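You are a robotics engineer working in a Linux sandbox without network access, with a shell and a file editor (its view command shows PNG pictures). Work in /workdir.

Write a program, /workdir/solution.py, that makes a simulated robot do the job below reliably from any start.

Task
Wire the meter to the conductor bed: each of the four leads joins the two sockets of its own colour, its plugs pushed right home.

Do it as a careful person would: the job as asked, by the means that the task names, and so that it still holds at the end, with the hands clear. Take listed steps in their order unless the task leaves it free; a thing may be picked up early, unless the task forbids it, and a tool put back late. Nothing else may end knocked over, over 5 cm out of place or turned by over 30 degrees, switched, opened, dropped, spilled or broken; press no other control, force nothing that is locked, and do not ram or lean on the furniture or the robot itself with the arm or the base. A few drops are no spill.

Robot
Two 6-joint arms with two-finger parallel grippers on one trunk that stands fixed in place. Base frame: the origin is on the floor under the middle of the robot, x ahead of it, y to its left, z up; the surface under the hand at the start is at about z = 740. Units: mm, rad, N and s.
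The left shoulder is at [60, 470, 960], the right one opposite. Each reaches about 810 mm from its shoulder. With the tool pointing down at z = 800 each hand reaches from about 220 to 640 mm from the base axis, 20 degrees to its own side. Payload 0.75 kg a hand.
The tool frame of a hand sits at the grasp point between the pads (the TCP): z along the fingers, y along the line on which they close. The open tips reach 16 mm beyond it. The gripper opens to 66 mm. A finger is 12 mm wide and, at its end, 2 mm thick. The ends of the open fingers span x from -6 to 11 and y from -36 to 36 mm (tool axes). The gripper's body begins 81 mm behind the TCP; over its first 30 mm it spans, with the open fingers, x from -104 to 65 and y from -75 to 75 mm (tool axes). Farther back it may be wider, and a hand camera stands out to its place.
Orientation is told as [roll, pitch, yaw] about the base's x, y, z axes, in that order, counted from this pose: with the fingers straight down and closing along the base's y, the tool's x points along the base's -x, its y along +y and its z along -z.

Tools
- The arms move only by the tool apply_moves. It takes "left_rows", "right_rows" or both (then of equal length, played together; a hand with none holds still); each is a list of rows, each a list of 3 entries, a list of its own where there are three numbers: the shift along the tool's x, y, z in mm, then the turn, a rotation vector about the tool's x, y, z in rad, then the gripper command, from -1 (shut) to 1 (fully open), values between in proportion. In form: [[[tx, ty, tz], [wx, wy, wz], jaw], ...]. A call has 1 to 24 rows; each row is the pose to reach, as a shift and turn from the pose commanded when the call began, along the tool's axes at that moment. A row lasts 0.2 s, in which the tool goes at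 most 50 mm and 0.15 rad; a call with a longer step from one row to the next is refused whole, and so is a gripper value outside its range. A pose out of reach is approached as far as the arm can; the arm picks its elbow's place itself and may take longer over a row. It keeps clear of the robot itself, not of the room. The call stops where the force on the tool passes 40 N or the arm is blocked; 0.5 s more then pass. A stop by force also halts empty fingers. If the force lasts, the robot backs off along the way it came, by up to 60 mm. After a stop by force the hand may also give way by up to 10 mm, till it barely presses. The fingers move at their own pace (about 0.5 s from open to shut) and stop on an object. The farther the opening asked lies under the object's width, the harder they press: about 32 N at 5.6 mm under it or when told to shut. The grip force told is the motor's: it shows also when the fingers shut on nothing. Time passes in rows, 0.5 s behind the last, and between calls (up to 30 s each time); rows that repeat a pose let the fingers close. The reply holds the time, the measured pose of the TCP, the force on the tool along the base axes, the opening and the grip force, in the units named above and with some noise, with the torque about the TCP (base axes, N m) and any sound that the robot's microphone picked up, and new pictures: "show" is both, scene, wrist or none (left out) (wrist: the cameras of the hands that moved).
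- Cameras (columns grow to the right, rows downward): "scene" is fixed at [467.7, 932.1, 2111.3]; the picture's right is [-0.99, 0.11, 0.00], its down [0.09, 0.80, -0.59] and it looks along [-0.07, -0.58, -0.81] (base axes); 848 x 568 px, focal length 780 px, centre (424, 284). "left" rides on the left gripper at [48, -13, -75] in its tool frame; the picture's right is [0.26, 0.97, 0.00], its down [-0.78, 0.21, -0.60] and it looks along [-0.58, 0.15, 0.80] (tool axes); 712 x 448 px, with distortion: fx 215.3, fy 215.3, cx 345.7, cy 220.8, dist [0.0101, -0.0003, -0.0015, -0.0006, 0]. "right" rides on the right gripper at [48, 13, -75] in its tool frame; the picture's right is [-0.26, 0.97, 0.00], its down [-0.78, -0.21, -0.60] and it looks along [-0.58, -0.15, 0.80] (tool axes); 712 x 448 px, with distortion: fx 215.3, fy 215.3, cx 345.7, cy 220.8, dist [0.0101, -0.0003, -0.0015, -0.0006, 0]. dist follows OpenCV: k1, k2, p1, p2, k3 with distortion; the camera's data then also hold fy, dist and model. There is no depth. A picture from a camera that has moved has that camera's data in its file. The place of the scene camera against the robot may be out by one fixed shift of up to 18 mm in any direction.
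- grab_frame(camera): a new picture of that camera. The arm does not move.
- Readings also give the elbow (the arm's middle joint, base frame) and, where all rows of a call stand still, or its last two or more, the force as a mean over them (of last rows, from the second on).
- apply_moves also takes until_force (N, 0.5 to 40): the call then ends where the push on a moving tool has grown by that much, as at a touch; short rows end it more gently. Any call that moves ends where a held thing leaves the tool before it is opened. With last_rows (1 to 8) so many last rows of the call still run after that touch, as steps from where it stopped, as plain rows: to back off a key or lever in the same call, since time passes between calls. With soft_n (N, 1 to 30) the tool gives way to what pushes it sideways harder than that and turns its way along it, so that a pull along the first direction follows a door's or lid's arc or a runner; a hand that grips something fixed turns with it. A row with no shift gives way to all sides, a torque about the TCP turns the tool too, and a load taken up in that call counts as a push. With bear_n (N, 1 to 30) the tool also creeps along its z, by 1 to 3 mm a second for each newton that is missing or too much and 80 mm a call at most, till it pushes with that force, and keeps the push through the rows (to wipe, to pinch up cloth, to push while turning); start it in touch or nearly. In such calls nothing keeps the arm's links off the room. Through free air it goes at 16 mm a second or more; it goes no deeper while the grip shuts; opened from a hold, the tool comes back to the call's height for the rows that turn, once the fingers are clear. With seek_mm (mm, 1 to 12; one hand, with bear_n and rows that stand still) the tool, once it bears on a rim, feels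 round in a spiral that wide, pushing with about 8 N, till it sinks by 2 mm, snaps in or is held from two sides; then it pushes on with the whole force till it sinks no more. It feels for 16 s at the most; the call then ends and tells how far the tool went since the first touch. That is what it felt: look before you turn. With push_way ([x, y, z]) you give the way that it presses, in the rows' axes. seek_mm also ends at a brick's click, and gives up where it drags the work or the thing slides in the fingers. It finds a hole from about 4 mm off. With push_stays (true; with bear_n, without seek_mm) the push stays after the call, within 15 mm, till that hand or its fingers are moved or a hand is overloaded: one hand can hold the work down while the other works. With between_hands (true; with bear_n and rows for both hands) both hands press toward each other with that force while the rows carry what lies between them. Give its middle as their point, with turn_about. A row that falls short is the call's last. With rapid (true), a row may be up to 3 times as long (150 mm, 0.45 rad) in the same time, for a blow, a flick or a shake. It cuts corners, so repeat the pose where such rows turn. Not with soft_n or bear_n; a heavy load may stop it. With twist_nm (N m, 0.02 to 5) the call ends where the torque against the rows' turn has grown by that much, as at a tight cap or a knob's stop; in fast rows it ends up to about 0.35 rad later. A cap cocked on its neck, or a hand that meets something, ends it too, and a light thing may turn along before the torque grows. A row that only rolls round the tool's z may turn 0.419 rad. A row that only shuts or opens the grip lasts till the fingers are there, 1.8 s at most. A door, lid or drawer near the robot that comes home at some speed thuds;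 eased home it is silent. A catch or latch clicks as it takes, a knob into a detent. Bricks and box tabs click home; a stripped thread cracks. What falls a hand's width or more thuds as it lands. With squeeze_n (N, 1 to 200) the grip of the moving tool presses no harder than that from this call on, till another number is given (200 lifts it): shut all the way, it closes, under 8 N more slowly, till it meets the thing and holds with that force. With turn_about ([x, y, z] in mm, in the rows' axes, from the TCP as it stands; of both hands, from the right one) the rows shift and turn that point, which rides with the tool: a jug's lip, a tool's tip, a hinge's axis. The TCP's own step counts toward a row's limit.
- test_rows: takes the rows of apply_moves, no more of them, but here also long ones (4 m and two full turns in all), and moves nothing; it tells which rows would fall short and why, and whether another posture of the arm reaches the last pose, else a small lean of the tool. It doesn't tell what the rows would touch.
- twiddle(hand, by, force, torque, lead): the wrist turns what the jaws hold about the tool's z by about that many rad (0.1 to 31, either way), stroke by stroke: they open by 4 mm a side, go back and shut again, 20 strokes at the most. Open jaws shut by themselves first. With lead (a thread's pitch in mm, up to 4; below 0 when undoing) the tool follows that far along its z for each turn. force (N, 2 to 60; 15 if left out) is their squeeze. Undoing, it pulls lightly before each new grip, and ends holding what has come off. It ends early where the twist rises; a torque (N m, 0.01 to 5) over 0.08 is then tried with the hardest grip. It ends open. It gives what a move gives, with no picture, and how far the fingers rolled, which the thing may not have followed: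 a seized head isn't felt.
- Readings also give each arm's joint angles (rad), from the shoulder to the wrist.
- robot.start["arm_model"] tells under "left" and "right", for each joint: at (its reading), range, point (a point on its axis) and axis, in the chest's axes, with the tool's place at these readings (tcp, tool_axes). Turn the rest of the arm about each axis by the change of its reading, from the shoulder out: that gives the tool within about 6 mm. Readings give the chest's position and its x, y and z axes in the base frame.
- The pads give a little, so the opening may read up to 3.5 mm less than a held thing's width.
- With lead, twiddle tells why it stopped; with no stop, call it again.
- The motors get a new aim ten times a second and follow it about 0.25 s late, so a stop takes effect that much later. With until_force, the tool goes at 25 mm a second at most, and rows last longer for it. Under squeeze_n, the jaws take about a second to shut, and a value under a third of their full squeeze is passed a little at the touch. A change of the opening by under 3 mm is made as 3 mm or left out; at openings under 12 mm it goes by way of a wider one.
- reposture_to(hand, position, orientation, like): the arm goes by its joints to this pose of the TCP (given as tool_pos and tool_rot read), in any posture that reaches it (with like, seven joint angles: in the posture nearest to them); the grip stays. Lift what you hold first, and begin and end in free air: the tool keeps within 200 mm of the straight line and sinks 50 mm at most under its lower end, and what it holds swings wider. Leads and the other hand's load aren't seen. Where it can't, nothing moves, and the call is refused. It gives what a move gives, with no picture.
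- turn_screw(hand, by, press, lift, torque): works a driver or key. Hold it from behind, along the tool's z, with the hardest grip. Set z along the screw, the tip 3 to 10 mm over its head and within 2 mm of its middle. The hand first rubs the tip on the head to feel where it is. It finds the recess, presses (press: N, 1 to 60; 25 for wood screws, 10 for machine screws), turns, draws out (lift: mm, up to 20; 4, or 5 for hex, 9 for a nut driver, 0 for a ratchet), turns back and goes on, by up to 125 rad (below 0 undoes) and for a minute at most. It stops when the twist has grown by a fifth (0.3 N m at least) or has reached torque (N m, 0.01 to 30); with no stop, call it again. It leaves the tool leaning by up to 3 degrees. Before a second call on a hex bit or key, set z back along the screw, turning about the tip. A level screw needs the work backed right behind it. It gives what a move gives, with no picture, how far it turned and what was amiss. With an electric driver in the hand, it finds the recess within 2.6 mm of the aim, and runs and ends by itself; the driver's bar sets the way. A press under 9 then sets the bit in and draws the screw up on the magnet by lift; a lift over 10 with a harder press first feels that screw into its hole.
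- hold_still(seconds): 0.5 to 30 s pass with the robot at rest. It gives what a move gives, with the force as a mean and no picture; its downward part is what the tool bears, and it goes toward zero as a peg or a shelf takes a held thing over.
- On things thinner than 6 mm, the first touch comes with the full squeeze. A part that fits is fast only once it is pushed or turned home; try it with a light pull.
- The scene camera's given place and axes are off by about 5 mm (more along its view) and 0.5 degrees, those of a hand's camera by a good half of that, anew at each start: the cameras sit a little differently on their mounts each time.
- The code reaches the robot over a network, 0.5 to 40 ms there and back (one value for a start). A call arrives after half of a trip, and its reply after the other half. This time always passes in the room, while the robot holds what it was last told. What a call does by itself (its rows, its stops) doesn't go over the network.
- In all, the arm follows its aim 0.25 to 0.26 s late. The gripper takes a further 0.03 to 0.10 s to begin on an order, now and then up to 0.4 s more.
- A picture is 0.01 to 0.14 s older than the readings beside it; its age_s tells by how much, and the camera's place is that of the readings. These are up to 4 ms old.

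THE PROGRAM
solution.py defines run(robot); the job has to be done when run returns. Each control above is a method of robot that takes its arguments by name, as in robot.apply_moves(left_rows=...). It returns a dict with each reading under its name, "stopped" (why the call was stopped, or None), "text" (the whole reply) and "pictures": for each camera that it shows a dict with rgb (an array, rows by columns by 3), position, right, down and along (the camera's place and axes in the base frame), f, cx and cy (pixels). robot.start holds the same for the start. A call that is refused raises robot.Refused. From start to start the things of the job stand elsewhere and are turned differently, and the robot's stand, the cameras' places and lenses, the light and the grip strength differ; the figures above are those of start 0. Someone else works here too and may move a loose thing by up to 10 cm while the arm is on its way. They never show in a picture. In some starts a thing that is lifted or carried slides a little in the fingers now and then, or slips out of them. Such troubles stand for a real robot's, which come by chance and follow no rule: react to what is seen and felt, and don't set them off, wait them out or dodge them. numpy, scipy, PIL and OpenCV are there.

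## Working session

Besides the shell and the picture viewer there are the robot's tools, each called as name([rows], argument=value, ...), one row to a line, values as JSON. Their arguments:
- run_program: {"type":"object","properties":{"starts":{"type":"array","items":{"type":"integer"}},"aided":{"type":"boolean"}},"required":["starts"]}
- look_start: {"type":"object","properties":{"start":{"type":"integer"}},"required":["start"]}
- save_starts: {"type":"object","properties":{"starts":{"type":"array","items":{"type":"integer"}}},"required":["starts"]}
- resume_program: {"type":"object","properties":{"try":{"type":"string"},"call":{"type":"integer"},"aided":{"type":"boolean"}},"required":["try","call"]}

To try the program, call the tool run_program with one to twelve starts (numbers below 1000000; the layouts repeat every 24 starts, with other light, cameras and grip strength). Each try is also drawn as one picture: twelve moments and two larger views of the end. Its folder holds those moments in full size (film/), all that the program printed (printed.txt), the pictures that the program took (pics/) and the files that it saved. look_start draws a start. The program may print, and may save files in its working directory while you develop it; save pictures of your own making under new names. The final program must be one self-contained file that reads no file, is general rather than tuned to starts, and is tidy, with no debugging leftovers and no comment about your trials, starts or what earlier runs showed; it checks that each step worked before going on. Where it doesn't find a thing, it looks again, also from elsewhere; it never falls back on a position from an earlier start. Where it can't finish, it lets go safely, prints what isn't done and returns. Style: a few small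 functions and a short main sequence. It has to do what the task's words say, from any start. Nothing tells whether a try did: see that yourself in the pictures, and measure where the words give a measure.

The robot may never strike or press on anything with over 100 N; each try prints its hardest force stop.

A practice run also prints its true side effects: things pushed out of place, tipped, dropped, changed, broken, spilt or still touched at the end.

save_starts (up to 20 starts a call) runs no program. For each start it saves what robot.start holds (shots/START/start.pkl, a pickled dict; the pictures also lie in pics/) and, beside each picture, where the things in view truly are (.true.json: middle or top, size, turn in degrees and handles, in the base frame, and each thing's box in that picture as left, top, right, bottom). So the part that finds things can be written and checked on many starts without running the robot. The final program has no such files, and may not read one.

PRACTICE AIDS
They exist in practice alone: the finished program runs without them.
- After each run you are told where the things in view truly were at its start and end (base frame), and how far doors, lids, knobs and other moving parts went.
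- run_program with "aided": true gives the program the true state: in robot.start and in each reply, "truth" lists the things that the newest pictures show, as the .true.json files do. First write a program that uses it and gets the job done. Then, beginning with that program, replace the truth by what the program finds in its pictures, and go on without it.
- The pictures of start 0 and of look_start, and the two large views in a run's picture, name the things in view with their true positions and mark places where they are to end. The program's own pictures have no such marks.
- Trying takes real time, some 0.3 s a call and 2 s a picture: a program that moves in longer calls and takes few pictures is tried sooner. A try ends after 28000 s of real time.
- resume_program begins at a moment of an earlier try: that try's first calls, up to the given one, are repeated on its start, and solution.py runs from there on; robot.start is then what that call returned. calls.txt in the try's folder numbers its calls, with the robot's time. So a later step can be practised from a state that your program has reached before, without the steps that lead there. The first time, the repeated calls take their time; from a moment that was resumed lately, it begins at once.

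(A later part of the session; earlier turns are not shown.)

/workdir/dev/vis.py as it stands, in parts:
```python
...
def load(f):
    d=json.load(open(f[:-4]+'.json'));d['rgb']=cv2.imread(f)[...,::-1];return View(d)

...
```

```bash
cd /workdir; sed -n 480,1000p dev/main.py
```

```text
        width = self.width + 1.4 * self.holds()
        return View(self.reply["pictures"][self.side], self.p, self.R, width, self.offset, self.skew)

    def trim(self, ring, way):
        """Learn how the hand's axes are misread from a ring that is known to face this way; gives its place."""
        slant = turn(np.cross(way, ring.way))
        self.skew, self.R = self.skew @ slant, slant.T @ self.R
        return self.p + (ring.at - self.p) @ slant

    def look(self, p, R, step=24):
        self.go(p, R, step, "wrist")
        return self.view()

    def park(self):
        self.parked = True
        if self.p[2] < TABLE + 130:
            self.go(np.r_[np.clip(self.p[0] - 20, 260, 440), self.p[1], TABLE + 140], self.R)
        self.go(np.array([320, 340 * self.sign, TABLE + 220]), hand_axes(0))

    def find_fingers(self):
        """Learn how the camera sits on its mount from where the open fingers show."""
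        view = self.view()
        starts = [np.zeros(3), [-5, 0, 6], [5, 0, -6]]
        self.offset = max((fit(view, "black", lambda x: finger_outline(view, x), start, [10, 10, 10],
                               (20, 12, 6, 3, 2), np.zeros(3), masked=False) for start in starts), key=lambda f: f[1])[0]


# ---------------------------------------------------------------- planning

def nearest(things, at):
    return min(things, key=lambda thing: np.linalg.norm(thing.at - at))


def before_panels(p, sockets, room):
    """The place nearest to p that leaves this room in front of the panels."""
    socket = nearest(sockets, p)
    p = p - max(0, room - (socket.at - p) @ socket.way) * socket.way
    return np.r_[max(p[0], PLATE_X + 65), p[1:]]


def clearance(p, R, sockets):
    """The least room between the open hand and the panels, the plugs in them and the robot's plate."""
    corners = np.r_[FINGER + [0, OPEN / 2, 0], PALM]
    points = p + both_sides(np.r_[corners, (corners + corners[2]) / 2]) @ R.T
    rooms = [np.maximum(points[:, 0] - PLATE_X, points[:, 2] - PLATE_Z)]
    panel = nearest(sockets, p)
    rooms.append(np.maximum((panel.at - points) @ panel.way, points[:, 2] - TABLE - CASE_HEIGHT))
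    for socket in sockets:
        if socket.gap is not None:
            for back in (10, 30, 50):
                rooms.append(np.linalg.norm(points - socket.at + back * socket.way, axis=1) - 12)
    return np.min(rooms)


def grip_pose(plug, lean, roll):
    """The tool pose in which the fingertips are just on the table on both sides of a lying plug."""
    R = hand_axes(angles(plug.way)[0], lean, roll)
    depth = (BARREL - (BARREL + 2) * abs(np.sin(roll))) / np.cos(roll)
    lowest = FINGER[1] if lean > 0 else FINGER[0]
    hold = np.array([FINGER[1, 0] / 2 + FINGER[0, 0] / 2, 0, 16])
    upward = np.array([-np.sin(lean), 0, -np.cos(lean)])
    hold = hold + ((lowest - hold) @ upward + depth) * upward
    return plug.at - BEHIND * plug.way - R @ hold, R


def plan_grip(arm, plug, sockets):
    """The cost, lean and roll of the best grip on a lying plug; the cost is endless where there is none."""
    options = []
    for lean, roll in lattice(np.degrees([LEAN]).tolist() + [8, -8], around(30, 10)):
        pose = grip_pose(plug, *np.radians([lean, roll]))
        cost = abs(roll) + 2 * abs(np.degrees(LEAN) - lean) + 3 * max(0, 15 - clearance(*pose, sockets))
        options.append((cost, *np.radians([lean, roll])))
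    best = (np.inf, LEAN, 0.0)
    for cost, lean, roll in sorted(options):
        if cost < best[0]:
            ease = arm.ease(*grip_pose(plug, lean, roll))
            best = min(best, (cost + max(0, 35 - ease) if ease > 12 else np.inf, lean, roll))
    return best


def plan_roll(arm, at, way):
    """The roll with which the arm best holds a plug in a pose, and the ease of it."""
    options = []
    for roll in np.radians(around(30, 10)):
        R = hand_axes(angles(way)[0], LEAN, roll)
        options.append((arm.ease(at - R @ (GRIP + BEHIND * pin_way(LEAN)), R) - 35 * abs(roll), roll))
    return max(options)


def lever(arm, socket):
    """How far beside the shoulder the push on a socket passes; from far across the arm cannot push hard."""
    return abs(np.cross(socket.at - arm.points[0], socket.way)[2])


def choose_job(arms, plugs, sockets, failures):
    """The arm, plug and socket to take on next; the socket is None where the plug must first change hands."""
    jobs = []
    for plug in plugs:
        failed = sum(other.colour == plug.colour and np.linalg.norm(other.at - plug.at) < 40 for other in failures)
        empty = [socket for socket in sockets if socket.colour == plug.colour and socket.gap is None]
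        for arm in arms if empty and failed < 3 else []:
            cost = plan_grip(arm, plug, sockets)[0] + plug.cost + 120 * failed - 0.5 * plug.at[0]
            cost += 0.1 * np.linalg.norm(plug.at[:2] - arm.points[0, :2])
            socket = min(empty, key=lambda socket: lever(arm, socket))
            if cost < np.inf:
                direct = lever(arm, socket) < 515 and plan_roll(arm, socket.at, socket.way)[0] > 12
                jobs.append((cost, arm, plug, socket) if direct else (cost + 150, arm, plug, None))
    return min(jobs, key=lambda job: job[0])[1:] if jobs else None


def clear_spot(views, near):
    """A place and yaw for a plug in the middle of the table, clear of whatever the views show."""
    places = lattice(np.arange(290, 411, 10), around(30, 10), [TABLE + BARREL])
    patch = lattice(around(60, 4), around(48, 4), [0])
    weight = np.exp(-(patch[:, 0] / 40) ** 2 - (patch[:, 1] / 28) ** 2)
    taken = sum((view.shows(colour, places[:, None] + patch) > 0) @ weight for view in views for colour in COLOURS)
    return places[np.argmin(taken + 0.01 * np.linalg.norm(places - near, axis=1))]


# ---------------------------------------------------------------- looking

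def inspect(arm, socket):
    """Look at a socket from close by: note where it is, and whether its plug is missing or stands well out."""
    R = hand_axes(angles(socket.way)[0], LEAN, plan_roll(arm, socket.at, socket.way)[1])
    arm.jaw, arm.parked = WIDE, False
    for side, height in ((0, 40), (12, 55), (-12, 30)):
        p = socket.at - 55 * socket.way + [0, side, height]
        view = arm.look(np.r_[p[:2], max(p[2], TABLE + 70)], R)
        filled = seated_plug(view, socket) if socket.seen_by else None
        spots = socket.at + lattice(around(20, 20), around(36, 2), around(36, 2))
        ring = None if filled else next(find_rings(view, socket.colour, spots, socket.way), None)
        log("inspect", arm.side, socket.colour, socket.at, "seated", getattr(view, "seated", None), "ring", ring and (ring.at, ring.way, view.ring), truth(arm, socket.colour, socket.at) if socket.gap is not None else "")  #DBG
        if filled:
            socket.at, socket.gap, socket.home = filled.at, filled.gap, socket.home and filled.gap < 8
        elif ring and ring.cost < (0.25 if socket.gap is None else 0.1):
            socket.at, socket.gap, socket.home = arm.trim(ring, socket.way), None, False
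        else:
            continue
        socket.seen_by = arm
        return True
    return False


def handiest(arms, socket):
    return min(arms, key=lambda arm: lever(arm, socket))


def spot_sockets(arm, p, sockets):
    """Look at the panels from a place, and add the sockets that are new and stand in line with the others."""
    arm.jaw, arm.parked = 0, False
    view = arm.look(p, hand_axes(0, np.radians(40)))
    spots = lattice((450, 490, 530, 570), around(540, 2), np.arange(TABLE + 10, TABLE + 80, 2))
    rings = [ring for colour in COLOURS for ring in find_rings(view, colour, spots, heading(0))]
    log("rings", arm.side, [(r.colour, r.at.round()) for r in rings])  #DBG
    row = [thing.at for thing in sockets + rings if thing.colour != "black"]
    for ring in sorted(rings, key=lambda ring: -arm.sign * ring.at[1]) if len(row) > 1 else []:
        known = [socket.at for socket in sockets if socket.colour == ring.colour]
        new = len(known) < 2 and all(np.linalg.norm(at - ring.at) > 100 for at in known)
        in_line = (abs(ring.at - np.median(row, 0))[[0, 2]] < 30).all()
        socket = Thing(ring.colour, ring.at, heading(0))
        if new and in_line and lever(arm, socket) < 515 and inspect(arm, socket):
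            sockets.append(socket)


def find_sockets(arms):
    """All sockets that can be found. They stand in one row, which tells the way into them."""
    sockets = []
    for x, y, z in ((370, 170, 160), (360, 330, 150), (360, 40, 140), (400, 240, 130), (320, 420, 150), (400, 100, 150)):
        for arm in arms:
            if len(sockets) < 2 * len(COLOURS):
                with suppress(Setback):
                    spot_sockets(arm, np.array([x, y * arm.sign, TABLE + z]), sockets)
    if len(sockets) > 4:
        x, y, _ = np.transpose([socket.at for socket in sockets])
        for socket in sockets:
            socket.way = heading(-np.arctan(np.polyfit(y, x, 1)[0]))
    log("sockets", [(s.colour, s.at.round()) for s in sockets], sockets[0].way)  #DBG
    return sockets


def survey(arm, sockets, wide=False):
    """The loose plugs on the arm's side of the table, and the views that showed them."""
    colours = sorted({socket.colour for socket in sockets if socket.gap is None})
    spots = lattice(np.arange(PLATE_X, 580, 2), around(560, 2), [TABLE + BARREL])
    places = ((0, 320), (-130, 320), (-150, 20), (-20, 20), (-70, 180)) if wide else ((0, 120), (-125, 120))
    front = min(420, min(socket.at[0] for socket in sockets) - 70)
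    arm.jaw, arm.parked = 0, False
    plugs, views = [], []
    for x, y in places if colours else []:
        with suppress(Setback):
            p = np.array([max(front + x, 270), y * arm.sign, TABLE + 200])
            views.append(arm.look(p, hand_axes(0, np.radians(0 if x else 8))))
    for view in views:
        for plug in (plug for colour in colours for plug in lying_plugs(view, colour, spots)):
            ray = unit(plug.at - view.eye)
            stuck = any(s.colour == plug.colour and s.gap is not None and plug.way @ s.way > 0.9 and
                        np.linalg.norm(np.cross(s.at - view.eye, ray)) < 40 for s in sockets)
            plug.at = view.eye + ray * (TABLE + BARREL - view.eye[2]) / ray[2]
            plug.way, plug.seen_by = heading(angles(plug.way)[0]), arm
            plug.cost += 0.15 * np.linalg.norm(plug.at - view.eye)
            if not stuck and plug.at[0] < nearest(sockets, plug.at).at[0] + 20:
                plugs.append(plug)
    log("survey", arm.side, [(p.colour, p.at[:2].round(), round(np.degrees(angles(p.way)[0])), p.dbg) for p in plugs])  #DBG
    return plugs, views


def find_again(view, plug, span):
    spots = plug.at - 15 * plug.way + lattice(around(span, 2), around(span, 2), [0])
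    found = lying_plugs(view, plug.colour, spots)
    log("  again", span, [(p.at, round(np.degrees(angles(p.way)[0])), p.dbg) for p in found], truth(DBG["arm"], plug.colour, plug.at))  #DBG
    return nearest(found, plug.at) if found else None


# ---------------------------------------------------------------- handling

def hover_over(arm, plug, sockets):
    """Find a plug again from above it, also where it has been moved meanwhile."""
    for height, span in ((65, 60), (130, 130), (65, 60), (65, 60)):
        p, R = grip_pose(plug, *plan_grip(arm, plug, sockets)[1:])
        p = before_panels(np.r_[p[:2] - 15 * plug.way[:2], TABLE + 18 + height], sockets, 55)
        found = find_again(arm.look(p, R), plug, span)
        if found and height < 100 and np.linalg.norm(found.at - plug.at) < 45:
            return found
        if not found and height > 100:
            break
        if found:
            plug = Thing(plug.colour, np.r_[found.at[:2], TABLE + BARREL], found.way)
    raise Setback("the plug is not where it was seen")


def pick_up(arm, plug, sockets):
    """Take a plug from the table; gives its pose in tool axes."""
    arm.jaw, arm.parked = OPEN, False
    plug = hover_over(arm, plug, sockets)
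    cost, lean, roll = plan_grip(arm, plug, sockets)
    log("  grip", round(cost), np.degrees([lean, roll]), "room", round(clearance(*grip_pose(plug, lean, roll), sockets)))  #DBG
    if cost == np.inf or clearance(*grip_pose(plug, lean, roll), sockets) < 0:
        raise Setback("there is no room for the hand at the plug")
    upward = np.array([-np.sin(lean), 0, -np.cos(lean)])
    for _ in range(3):
        p, R = grip_pose(plug, lean, roll)
        found = find_again(arm.look(p + R @ upward * (20 + 13 * abs(roll)), R, 12), plug, 24)
        if not found:
            raise Setback("the plug was lost from sight")
        settled, plug = np.linalg.norm(found.at - plug.at) < 8, found
        if settled:
            break
    p, R = grip_pose(plug, lean, roll)
    arm.go(p - 2.5 * UP, R, 5)
    log("  down", arm.p - p, arm.reply[arm.side + "_force"])  #DBG
    if abs(roll) > 0.25:
        arm.grip(AJAR)
        arm.go(p - 3 * UP, R, 5)
        log("  down again", arm.p - p, arm.reply[arm.side + "_force"])  #DBG
    arm.grip(0)
    log("  shut", arm.p - p, arm.width)  #DBG
    if not arm.holds():
        raise Setback("the fingers missed the plug")
    arm.go(before_panels(arm.p + R @ upward * 14 - 10 * plug.way, sockets, 55), R, 8)
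    view = arm.look(before_panels(np.r_[arm.p[:2], TABLE + 80], sockets, 95), R)
    held = held_plug(view, plug.colour)
    log("  held", getattr(view, "held", None), arm.width)  #DBG
    return held


def lean_of(held):
    return np.arctan2(held.way[2], -held.way[0])


def sits_well(arm, held):
    """Whether the plug alone is in the fingers, straight and with enough of it standing out."""
    if held is None or not arm.holds() or arm.width > 12.6:
        return False
    ahead = (held.at - GRIP) @ held.way
    low = (held.at - GRIP - ahead * held.way)[2]
    return 9.5 < ahead < 26 and low < 3.5 and -0.17 < lean_of(held) - LEAN < 0.25


def lay_down(arm, held, spot):
    """Lay the plug on the table, its pin towards the panels."""
    lean = np.clip(lean_of(held), -0.3, 0.7) if held else LEAN
    R = hand_axes(0, lean, plan_roll(arm, spot, heading(0))[1] / 2)
    corners = both_sides(FINGER[:3] + [0, BARREL, 0])
    if held:
        corners = np.r_[corners, [held.at + back * held.way - R.T @ UP * BARREL for back in (0, -30)]]
    p = np.r_[spot[:2], TABLE + 1 - (corners @ R.T)[:, 2].min()]
    arm.go(p + 55 * UP, R)
    with suppress(Setback):
        arm.go(p, R, 10)
    arm.grip(OPEN)
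    arm.go(p + 60 * UP, R, 12)


def aligned(arm, held, socket):
    """The tool's axes that put the held plug in line with a socket."""
    return hand_axes(angles(socket.way)[0], lean_of(held), plan_roll(arm, socket.at, socket.way)[1])


def pin_at(held, socket, R, gap, side=0.0, high=0.0):
    """The tool's place with the pin's tip this far in front of a socket."""
    tip = socket.at - gap * socket.way + side * np.cross(UP, socket.way) + high * UP
    return tip - R @ (held.at + PIN * held.way)


def tip_of(arm, held, socket):
    """Where the pin's tip is against the socket's mouth: how deep, how far aside and how high."""
    offset = arm.p + arm.R @ (held.at + PIN * held.way) - socket.at
    return np.array([socket.way, np.cross(UP, socket.way), UP]) @ offset


def sight(arm, held, socket, gap, sides, doubt):
    """Measure a socket from in front of it, between the fingers; gives the view that showed it."""
    R = aligned(arm, held, socket)
    for side in sides:
        view = arm.look(pin_at(held, socket, R, gap, side), R, 10)
        spots = socket.at + lattice([0], around(0.7 * gap, 1.5), around(0.7 * gap, 1.5))
        ring = next(find_rings(view, socket.colour, spots, socket.way, doubt), None)
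        log("  sight", gap, side, "ring", ring and ring.at, ring and ring.way - socket.way, getattr(view, "ring", None), "tip-ring", ring and view.p + view.R @ (held.at + PIN * held.way) - ring.at, turn_of(arm.skew), truth(arm, held.colour, socket.at))  #DBG
        if ring:
            socket.at = arm.trim(ring, socket.way)
            return view
    raise Setback("the socket does not show between the fingers")


def likeliest(misses):
    """Where to try the pin next. Meeting the panel late or early tells of an error along the line of sight."""
    places = lattice(around(6, 0.5), around(8, 0.5))
    depth = np.mean([1.2] + [miss[0] for miss in misses])
    chance = np.exp(-(((places - [0, 0.2 - 0.55 * depth]) / [2.5, 3]) ** 2).sum(1))
    for miss in misses:
        chance *= 1 - 0.9 * np.exp(-(np.linalg.norm(places - miss[1:], axis=1) / 1.8) ** 4)
    return places[chance.argmax()]


def enter(arm, held, socket):
    """Line the pin up and try it under a light push, till it slides in; gives the plug as it is then held."""
    misses = []
    for _ in range(8):
        view = sight(arm, held, socket, 45, (0, 14, -14), 0.1)
        held = held_plug(view, held.colour)
        log("  held", getattr(view, "held", None), arm.width)  #DBG
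        if not sits_well(arm, held):
            raise Setback("the plug has shifted in the fingers")
        sight(arm, held, socket, 20, (0, 4, -4), 0.005)
        R, place = aligned(arm, held, socket), likeliest(misses)
        for gap, step in ((6, 5), (-1, 3)):
            arm.go(pin_at(held, socket, R, gap, *place), R, step)
        tips = []
        e0 = tip_of(arm, held, socket)  #DBG
        for force in (6, 14, 18):
            arm.press(socket.way, force)
            tips.append(tip_of(arm, held, socket))
        if 1.5 < tips[-1][0] - tips[0][0] < 5:
            arm.press(socket.way, 22, 3)
            tips.append(tip_of(arm, held, socket))
        log("  enter", place, e0, *tips, arm.reply[arm.side + "_force"], truth(arm, held.colour, socket.at))  #DBG
        if tips[-1][0] > 6:
            return held
        misses.append(tips[0])
        arm.relax()
        arm.go(arm.p - 20 * socket.way, R, 6)
    raise Setback("the pin does not find the socket")


def press_home(arm, socket):
    """Push till the plug snaps in and let go. One that binds is gripped afresh, which takes the strain off it."""
    for down in (0, 4, -2):
        for force in (22, 25, 28):
            if arm.snapped or not arm.press(socket.way, force, down):
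                break
            log("  press", force, down, arm.p, arm.reply[arm.side + "_force"], arm.reply.get("heard"), truth(arm, socket.colour, socket.at))  #DBG
        if arm.snapped:
            arm.press(socket.way, 16)
        arm.relax()
        arm.grip(AJAR)
        if arm.snapped or down < 0:
            break
        arm.grip(0)
        if not arm.holds():
            raise Setback("the plug has fallen out")
    socket.gap, socket.home = 0 if arm.snapped else 5, arm.snapped
    log("  home", arm.snapped, truth(arm, socket.colour, socket.at))  #DBG
    arm.grip(OPEN)
    arm.go(arm.p - 40 * arm.R[:, 2], arm.R, 8)
    inspect(arm, socket)


def plug_in(arm, held, socket):
    R = aligned(arm, held, socket)
    arm.go(pin_at(held, socket, R, 60, high=25), R)
    arm.snapped = False
    enter(arm, held, socket)
    press_home(arm, socket)


def check(arm, socket):
    """Look at a socket again; take hold of a plug that is not home and press it once more."""
    if not inspect(arm, socket) or socket.gap is None or socket.home:
        return
    held = Thing(socket.colour, GRIP + BEHIND * pin_way(LEAN), pin_way(LEAN))
    R = aligned(arm, held, socket)
    p = pin_at(held, socket, R, max(socket.gap, 2) - PIN, high=-1)
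    arm.jaw, arm.snapped = OPEN, False
    arm.go(p - 30 * R[:, 2], R)
    arm.go(p, R, 6)
    arm.grip(0)
    if not arm.holds():
        raise Setback("the fingers missed the plug")
    press_home(arm, socket)


def recover(arm, sockets, spot):
    """After a setback: back away, lay down whatever is held and lift the open hand."""
    for _ in range(3):
        with suppress(Setback):
            arm.relax()
            if not arm.holds():
                arm.grip(OPEN)
            if arm.p[2] > TABLE + 35:
                arm.go(before_panels(arm.p, sockets, 75), arm.R, 8)
            arm.go(np.r_[arm.p[:2] - 40 * arm.R[:2, 2], max(arm.p[2], TABLE + 80)], arm.R, 12)
            if arm.holds():
                lay_down(arm, None, spot)
            return
    arm.grip(OPEN)


# ---------------------------------------------------------------- the job

def fill_sockets(arms, sockets):
    """Bring plug after plug to its socket, looking the table over again after each."""
    plugs, views, failures, searched = [], {}, [], False
    for arm in arms:
        found, views[arm] = survey(arm, sockets)
        plugs += found
    for _ in range(24):
        if DBG["arm"].reply["time"] > LIMIT: return  #DBG
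        job = choose_job(arms, plugs, sockets, failures)
        if job is None:
            if searched:
                return
            plugs, searched = [plug for arm in arms for plug in survey(arm, sockets, True)[0]], True
            continue
        arm, plug, socket = job
        log("JOB", arm.side, plug.colour, plug.at, "->", socket and socket.at)  #DBG
        spot = clear_spot(sum(views.values(), []), plug.at)
        try:
            held = pick_up(arm, plug, sockets)
            if socket and sits_well(arm, held):
                plug_in(arm, held, socket)
            else:
                log("  lay down", spot)  #DBG
                lay_down(arm, held, spot)
        except Setback as error:  #DBG
            log("SETBACK", error)  #DBG
            failures.append(plug)  #DBG
            recover(arm, sockets, spot)  #DBG
        except Setback:
            failures.append(plug)
            recover(arm, sockets, spot)
        found, views[arm] = survey(arm, sockets)
        plugs, searched = found + [p for p in plugs if p.seen_by is not arm and p.colour != plug.colour], False


def check_sockets(arms, sockets):
    for socket in sorted(sockets, key=lambda socket: socket.at[1]):
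        arm = handiest(arms, socket)
        try:
            check(arm, socket)
        except Setback:
            log("SETBACK in check")  #DBG
            recover(arm, sockets, np.array([350, 0, TABLE]))


def report(sockets):
    for colour in COLOURS:
        count = sum(socket.home for socket in sockets if socket.colour == colour)
        if count < 2:
            print(f"Not done: the {colour} lead has only {count} of its 2 plugs pushed home.")


def run(robot):
    arms = left, right = Arm(robot, "left"), Arm(robot, "right")
    left.other, right.other = right, left
    for arm in arms:
        arm.find_fingers()
        log(arm.side, arm.offset)  #DBG
    sockets = find_sockets(arms)
    for _ in range(3):
        if DBG["arm"].reply["time"] > LIMIT: break  #DBG
        if not all(socket.home for socket in sockets):
            fill_sockets(arms, sockets)
            check_sockets(arms, sockets)
    for arm in arms:
        with suppress(Setback):
            arm.park()
    report(sockets)
```

```bash
cd /workdir; cat dev/show.sh dev/pics.py dev/grid.py dev/e7.py; dev/show.sh 021_start3 "JOB|SETB|STOP|home|lay down" 150; ls runs/021_start3 runs/022_start0; ls runs/022_start0/pics | head -80
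```

```text
#!/bin/bash
# show.sh run [pattern]
grep -E "${2:-JOB|SETB|STOP|enter|press|home|lay down|inspect.*seated \[}" /workdir/runs/$1/log.txt | sed -E 's/array\(//g; s/\]\)/]/g; s/ +/ /g; s/\[ /[/g; s/stopped in row//; s/\(the readings are.*one//; s/; the commanded pose is now the measured one//' | cut -c1-${3:-200}
# pics.py run t0 t1 [cols scale] : pictures taken between two sim times (pics.txt if there, else approx)
import sys,json,glob,os
sys.path.insert(0,'dev')
from grid import grid
import cv2,numpy as np
run,t0,t1=sys.argv[1],float(sys.argv[2]),float(sys.argv[3])
fs=sorted([f for f in glob.glob(f'runs/{run}/pics/*.png') if '/000_' not in f],key=lambda f:int(f.split('/')[-1].split('_')[0]))
calls=[float(l.split()[1]) for l in open(f'runs/{run}/calls.txt')]
n=np.array([int(f.split('/')[-1].split('_')[0]) for f in fs])
if os.path.exists(f'runs/{run}/pics.txt'): ts=[float(x) for x in open(f'runs/{run}/pics.txt').read().split()]
else: ts=np.interp(n*len(calls)/(n[-1]+2),np.arange(1,len(calls)+1),calls)
ims=[]
for f,t in zip(fs,ts):
    if t0<=t<=t1:
        im=cv2.imread(f);im=cv2.rotate(im,cv2.ROTATE_180) if 'scene' not in f else im
        cv2.putText(im,f"{f.split('/')[-1][:-4]} t={t:.0f}",(5,25),0,.9,(255,0,255),2);ims.append(im)
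grid(ims,'view/a.png',int(sys.argv[4]) if len(sys.argv)>4 else 3,float(sys.argv[5]) if len(sys.argv)>5 else .7)
print(len(ims))
import sys,cv2,numpy as np
def grid(files,out,cols=2,scale=1.0,crop=None):
    ims=[]
    for f in files:
        im=cv2.imread(f) if isinstance(f,str) else f
        if crop: im=im[crop[1]:crop[3],crop[0]:crop[2]]
        im=cv2.resize(im,None,fx=scale,fy=scale,interpolation=cv2.INTER_CUBIC if scale>1 else cv2.INTER_AREA)
        if isinstance(f,str): cv2.putText(im,f.split('/')[-1][:-4],(5,18),0,0.6,(255,0,255),2)
        ims.append(im)
    h=max(i.shape[0] for i in ims);w=max(i.shape[1] for i in ims)
    ims=[cv2.copyMakeBorder(i,0,h-i.shape[0],0,w-i.shape[1],0) for i in ims]
    while len(ims)%cols: ims.append(np.zeros_like(ims[0]))
    cv2.imwrite(out,np.vstack([np.hstack(ims[i:i+cols]) for i in range(0,len(ims),cols)]))
if __name__=='__main__':
    crop=None if sys.argv[4]=='-' else list(map(int,sys.argv[4].split(',')))
    grid(sys.argv[5:],sys.argv[1],int(sys.argv[2]),float(sys.argv[3]),crop)
def run(robot):
    import glob,os
    arms = left, right = Arm(robot, "left"), Arm(robot, "right")
    left.other, right.other = right, left
    for arm in arms: arm.find_fingers()
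    pos=robot.start['pictures']['scene']['position']
    old=any(np.allclose(pos,pickle.load(open(f'/workdir/shots/{s}/start.pkl','rb'))['pictures']['scene']['position'],atol=.05) for s in (0,3,2,7))
    log(os.getcwd(),old)
    sockets=[Thing(c,np.array([525.,y,784]),heading(0)) for c,y in (('red',330),('yellow',230),('red',75),('yellow',25),('blue',-25),('black',-75),('blue',-230),('black',-330))]
    for arm,colour,socket in ((right,'yellow',sockets[3]),(left,'red',sockets[2])):
        plugs=[p for p in survey(arm,sockets)[0] if p.colour==colour]
        plug=(max if old else min)(plugs,key=lambda p:p.at[0])
        held=pick_up(arm,plug,sockets)
        R=aligned(arm,held,socket)
        route=arm.route(arm.q,pin_at(held,socket,R,60,high=25),R,60,0.4)
        for q in route:
            arm.go(*arm.pose(q)[:2],show='scene')
        arm.go(pin_at(held,socket,R,8),R,10,show='scene')
        for k in range(3):
            arm.robot.hold_still(seconds=8);arm.send([arm.aim],'scene')
        arm.go(pin_at(held,socket,R,100),R,10)
        lay_down(arm,held,np.array([420,socket.at[1],746]))
52 JOB left blue [472.07 108.04 746.2 ] -> [524.17 -25.15 788.85]
88 STOP  2 (left hand): the force on the tool passed its limit at 40 N  [501.9 -18.9 801.1]
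98 home True ([517.0, -25.0, 782.0], 91, 93.0)
107 JOB left red [440.88 170.94 746.2 ] -> [516.88 332.66 780.83]
150 home True ([517.0, 330.0, 782.0], 90, -94.0)
159 JOB right black [425.06 -9.78 746.2 ] -> [522.58 -322.02 787.42]
217 home True ([517.0, -330.0, 782.0], 89, 84.0)
227 JOB right black [421.85 -158.37 746.2 ] -> [520.3 -67.68 788.45]
271 home True ([517.0, -75.0, 782.0], 91, -110.0)
280 JOB left red [382.09 161.95 746.2 ] -> [519.65 73.66 783.66]
315 home True ([517.0, 75.0, 782.0], 90, -85.0)
323 JOB right yellow [331.9 -177.81 746.2 ] -> [521.66 23.12 783.66]
370 home True ([517.0, 25.0, 782.0], 90, -90.0)
409 JOB right blue [532.02 -9.64 746.2 ] -> [523.22 -222.1 787.41]
423 SETBACK the plug is not where it was seen
469 JOB left yellow [525.89 48.24 746.2 ] -> [518.46 231. 781.34]
484 SETBACK the plug is not where it was seen
528 JOB left yellow [165.61 -131.26 746.2 ] -> [518.46 231. 781.34]
528 SETBACK the place is out of reach
572 JOB right blue [510.27 -44.61 746.2 ] -> [523.22 -222.1 787.41]
586 SETBACK the plug is not where it was seen
632 JOB left yellow [165.4 -131.44 746.2 ] -> [518.46 231. 781.34]
632 SETBACK the place is out of reach
676 JOB right blue [540.34 -82.29 746.2 ] -> [523.22 -222.1 787.41]
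698 SETBACK the plug is not where it was seen
707 JOB right yellow [538.14 -18.17 746.2 ] -> None
719 SETBACK the plug is not where it was seen
764 JOB left blue [530.78 156.31 746.2 ] -> None
776 SETBACK there is no room for the hand at the plug
785 JOB left yellow [517.84 -4.86 746.2 ] -> [518.46 231. 781.34]
796 SETBACK the plug is not where it was seen
840 JOB right blue [510.98 -44.43 746.2 ] -> [523.22 -222.1 787.41]
853 SETBACK the plug is not where it was seen
899 home False ([517.0, -330.0, 782.0], 90, 88.0)
runs/021_start3:
calls.txt
film
film.png
log.txt
pics
printed.txt
solution.py

runs/022_start0:
calls.txt
film
film.png
log.txt
pics
pics.txt
printed.txt
solution.py
truth.txt
000_left.json
000_left.png
000_right.json
000_right.png
000_scene.json
000_scene.png
002_right.json
002_right.png
003_right.json
003_right.png
005_right.json
005_right.png
007_right.json
007_right.png
012_right.json
012_right.png
013_scene.json
013_scene.png
014_scene.json
014_scene.png
015_scene.json
015_scene.png
016_scene.json
016_scene.png
017_scene.json
017_scene.png
018_scene.json
018_scene.png
021_scene.json
021_scene.png
024_scene.json
024_scene.png
027_scene.json
027_scene.png
037_left.json
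037_left.png
038_left.json
038_left.png
039_left.json
039_left.png
041_left.json
041_left.png
046_left.json
046_left.png
047_scene.json
047_scene.png
048_scene.json
048_scene.png
049_scene.json
049_scene.png
050_scene.json
050_scene.png
051_scene.json
051_scene.png
054_scene.json
054_scene.png
057_scene.json
057_scene.png
060_scene.json
060_scene.png
```

```bash
cd /workdir; python3 dev/grid.py view/a.png 3 1.4 250,130,640,400 runs/022_start0/pics/{000,013,016,018,021,027,047,051,060}_scene.png; python3 dev/grid.py view/b.png 3 1.4 250,130,640,400 $(ls runs/022_start24/pics/*scene.png | awk 'NR==1||NR%2==0' | head -9)
```

```text
(no output)
```

View /workdir/view/a.png

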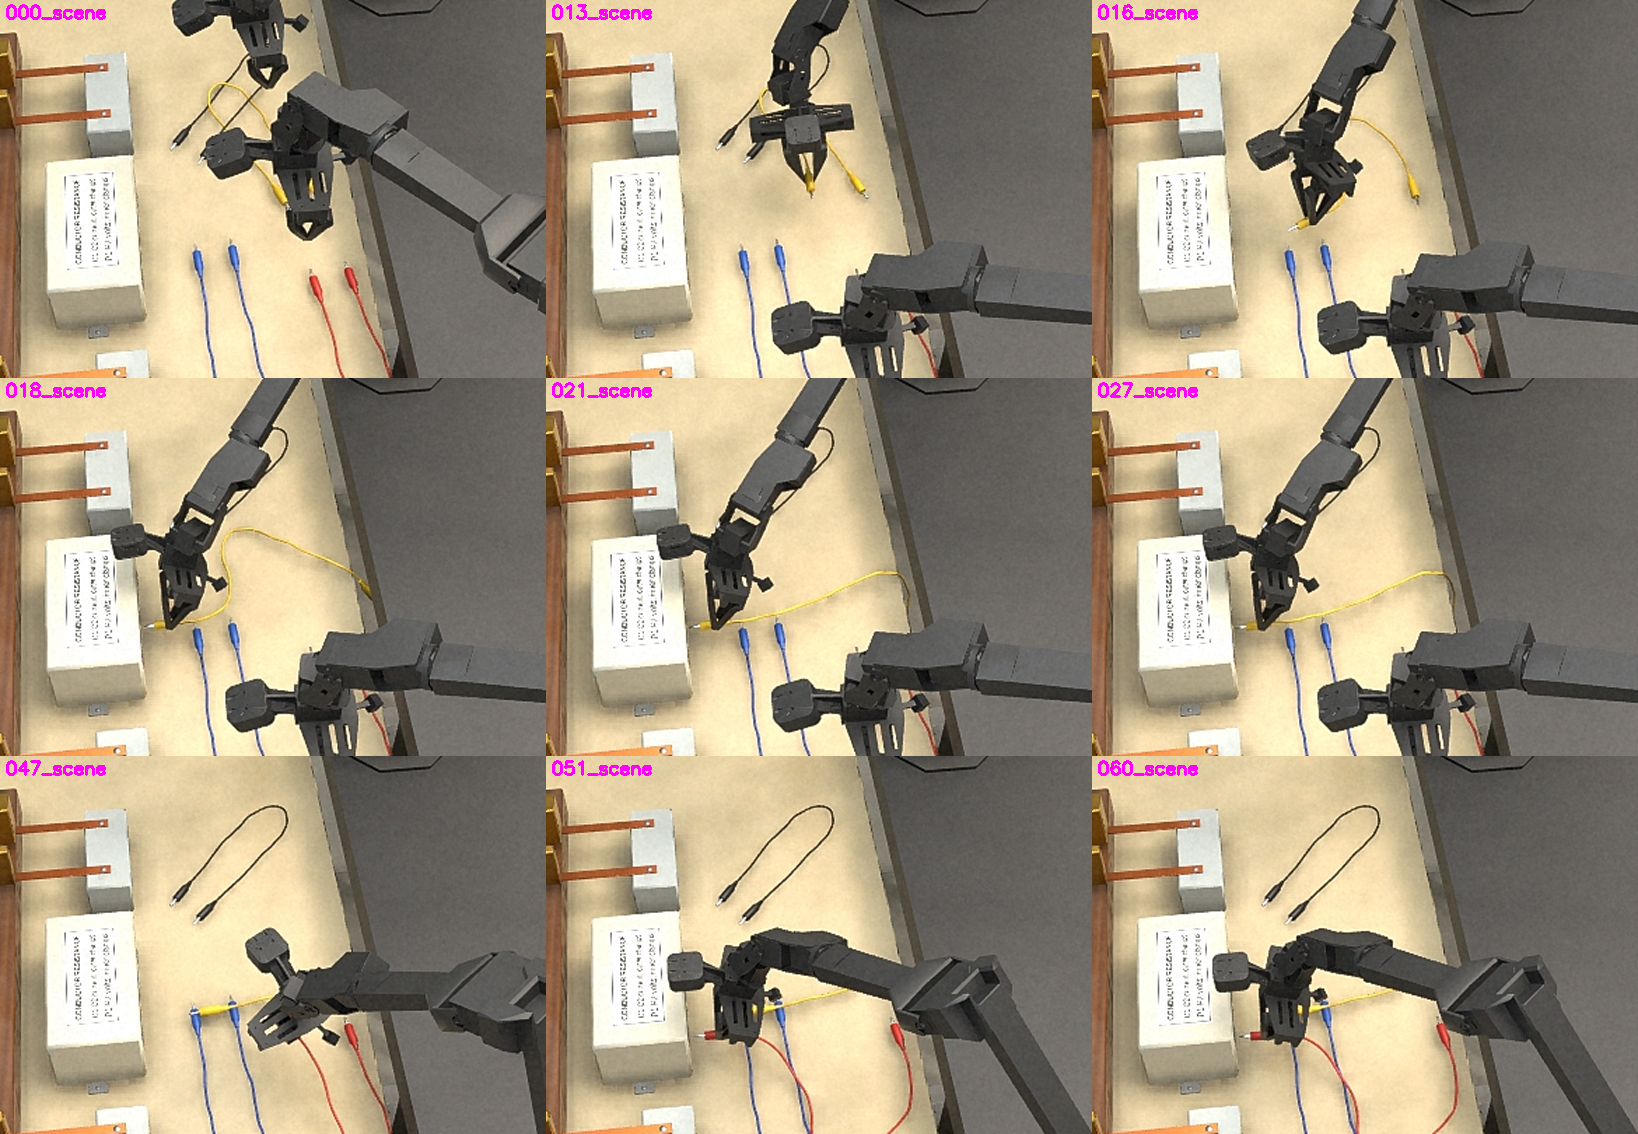

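View /workdir/view/b.png

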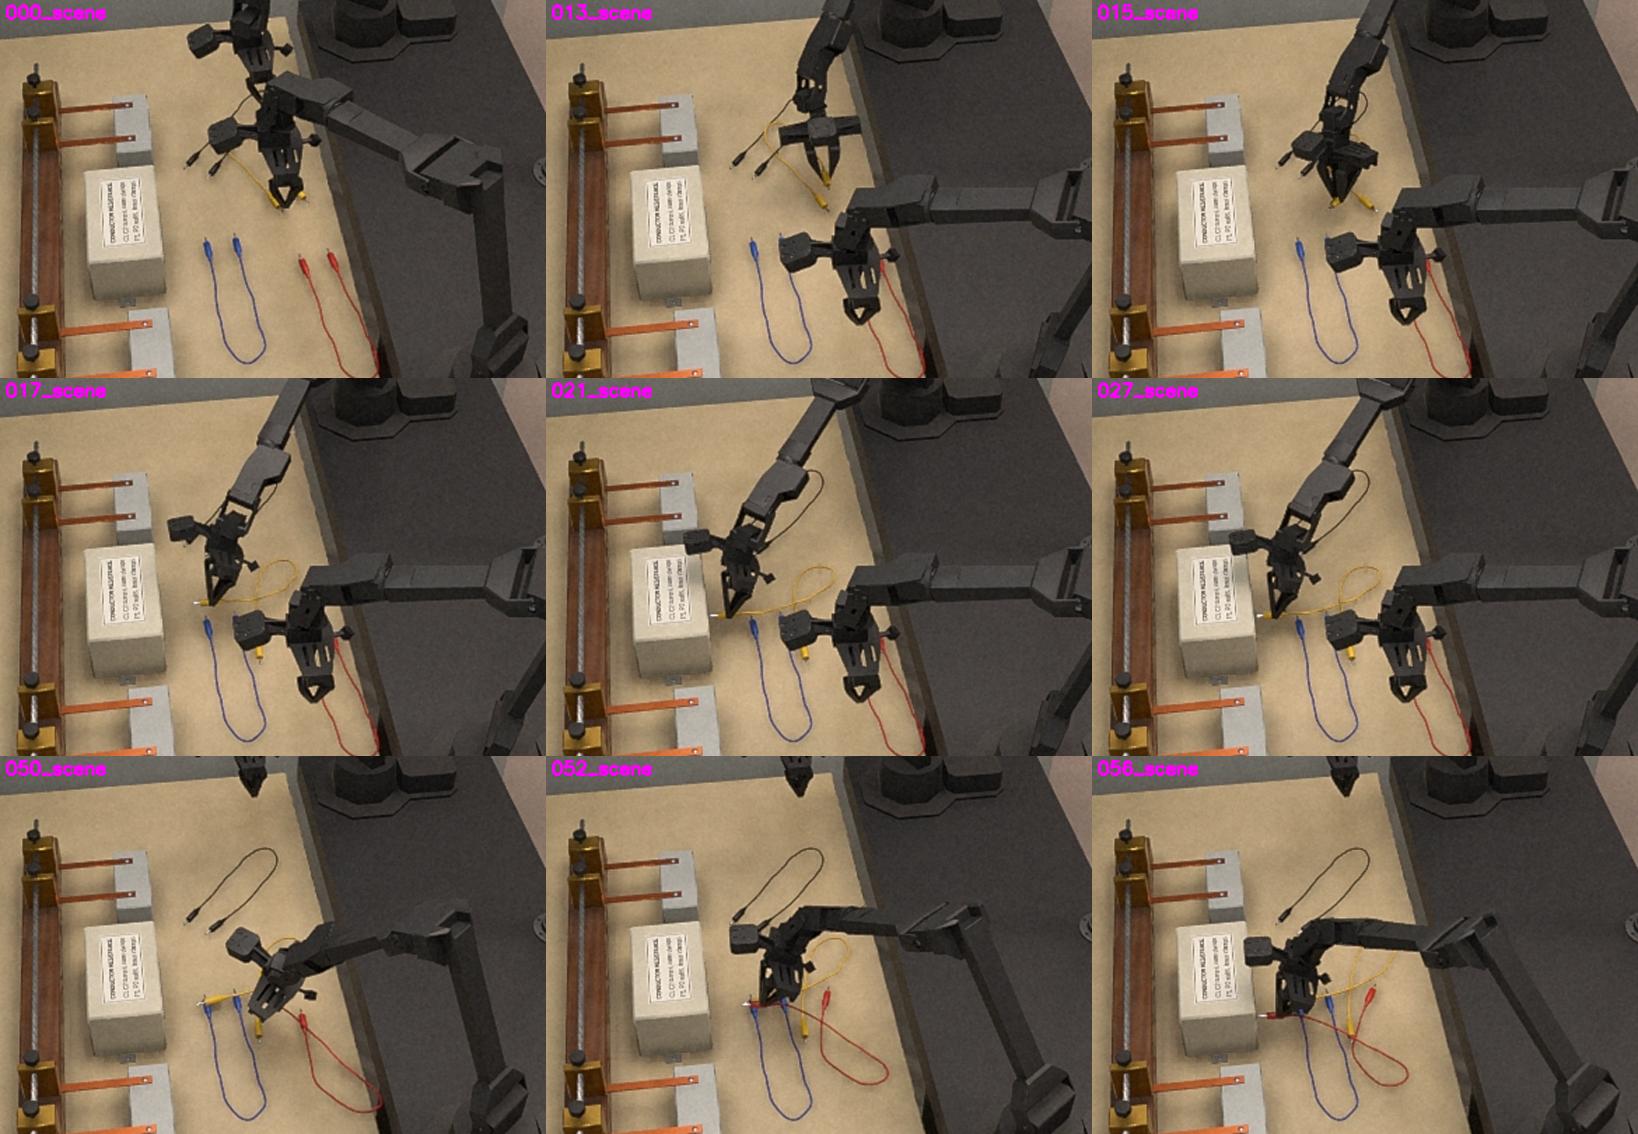

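```bash
cd /workdir; cat > dev/t21.py <<'E'
import json,glob,numpy as np
for s in range(24):
    T={}
    for f in glob.glob(f'shots/{s}/**/*.true.json',recursive=True):
        d=json.load(open(f))
        for t in (d if isinstance(d,list) else d.get('things',d)):
            T[t['name']]=t
    if s==0: print([ (k,list(v.keys())) for k,v in T.items()][:30]); print([v for k,v in T.items() if 'plug' in k][0])
    out=[]
    for k in sorted(T):
        if 'plug' in k:
            c=T[k].get('centre') or T[k].get('middle'); out.append(f"{k[:3]}({c[0]:.0f},{c[1]:.0f})")
    m=[v for k,v in T.items() if 'meter' in k]
    print(s,' '.join(out), 'meter',m and (m[0].get('centre') or m[0].get('top')))
E
python3 dev/t21.py; python3 dev/grid.py view/a.png 4 1.0 250,110,650,420 $(for s in 1 2 3 4 5 6 7 8 9 10 11 12; do ls shots/$s/pics/*scene.png; done); python3 dev/grid.py view/b.png 4 1.0 250,110,650,420 $(for s in 13 14 15 16 17 18 19 20 21 22 23; do ls shots/$s/pics/*scene.png; done)
```

```text
[('blue meter lead', ['name', 'centre', 'corners', 'top_z', 'box']), ('blue banana plug', ['name', 'centre', 'size', 'yaw', 'tilt', 'foot_top_z']), ('red meter lead', ['name', 'centre', 'corners', 'top_z', 'box']), ('red banana plug', ['name', 'centre', 'size', 'yaw', 'tilt', 'foot_top_z', 'box']), ('black meter lead', ['name', 'centre', 'corners', 'top_z', 'box']), ('black banana plug', ['name', 'centre', 'size', 'yaw', 'tilt', 'foot_top_z', 'box']), ('yellow meter lead', ['name', 'centre', 'corners', 'top_z', 'box']), ('yellow banana plug', ['name', 'centre', 'size', 'yaw', 'tilt', 'foot_top_z', 'box'])]
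{'name': 'blue banana plug', 'centre': [443.0, 14.0, 746.0], 'size': [13.0, 13.0, 48.0], 'yaw': 143.0, 'tilt': 90, 'foot_top_z': [740.0, 753.0]}
0 bla(453,-215) blu(443,14) red(276,78) yel(300,-77) meter [406.0, 169.0, 743.0]
1 bla(397,-116) blu(396,105) red(295,134) yel(299,-1) meter [289.0, 219.0, 747.0]
2 bla(412,-119) blu(444,35) red(280,-16) yel(297,-88) meter [362.0, 174.0, 743.0]
3 bla(418,-15) blu(502,172) red(432,197) yel(324,-184) meter [401.0, 284.0, 743.0]
4 bla(424,-112) blu(432,-45) red(347,95) yel(312,-184) meter [402.0, 112.0, 743.0]
5 bla(430,-170) blu(491,152) red(318,-22) yel(426,-53) meter [409.0, 288.0, 743.0]
6 bla(454,-33) blu(395,13) red(395,166) yel(296,-114) meter [369.0, 154.0, 743.0]
7 bla(451,-137) blu(431,86) red(299,153) yel(379,-31) meter [382.0, 238.0, 743.0]
8 bla(505,-144) blu(439,34) red(298,64) yel(304,-128) meter [335.0, 156.0, 743.0]
9 bla(460,12) blu(492,128) red(306,104) yel(291,-69) meter [500.0, 289.0, 743.0]
10 bla(433,-56) blu(374,7) red(297,57) yel(385,-158) meter [345.0, 146.0, 743.0]
11 bla(451,-142) blu(510,103) red(316,63) yel(392,-50) meter [401.0, 219.0, 743.0]
12 bla(471,54) blu(372,10) red(310,140) yel(304,-100) meter [327.0, 162.0, 743.0]
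13 bla(424,-97) blu(431,86) red(372,33) yel(304,-81) meter [473.0, 243.0, 743.0]
14 bla(373,-54) blu(430,-42) red(337,48) yel(448,-262) meter [478.0, 104.0, 742.0]
15 bla(477,-48) blu(489,189) red(388,48) yel(393,-155) meter [420.0, 332.0, 743.0]
16 bla(444,-139) blu(431,73) red(302,76) yel(298,-1) meter [316.0, 183.0, 743.0]
17 bla(420,-149) blu(402,60) red(390,201) yel(289,-11) meter [416.0, 217.0, 744.0]
18 bla(401,-139) blu(458,84) red(296,31) yel(434,-29) meter [484.0, 245.0, 743.0]
19 bla(432,-66) blu(361,202) red(320,139) yel(286,47) meter [363.0, 361.0, 743.0]
20 bla(416,-137) blu(421,84) red(321,200) yel(299,-180) meter [416.0, 243.0, 743.0]
21 bla(450,-45) blu(413,129) red(310,78) yel(333,-194) meter [295.0, 239.0, 745.0]
22 bla(449,-91) blu(470,85) red(345,64) yel(345,-207) meter [476.0, 247.0, 743.0]
23 bla(406,-127) blu(447,135) red(320,142) yel(364,-10) meter [368.0, 273.0, 743.0]
```

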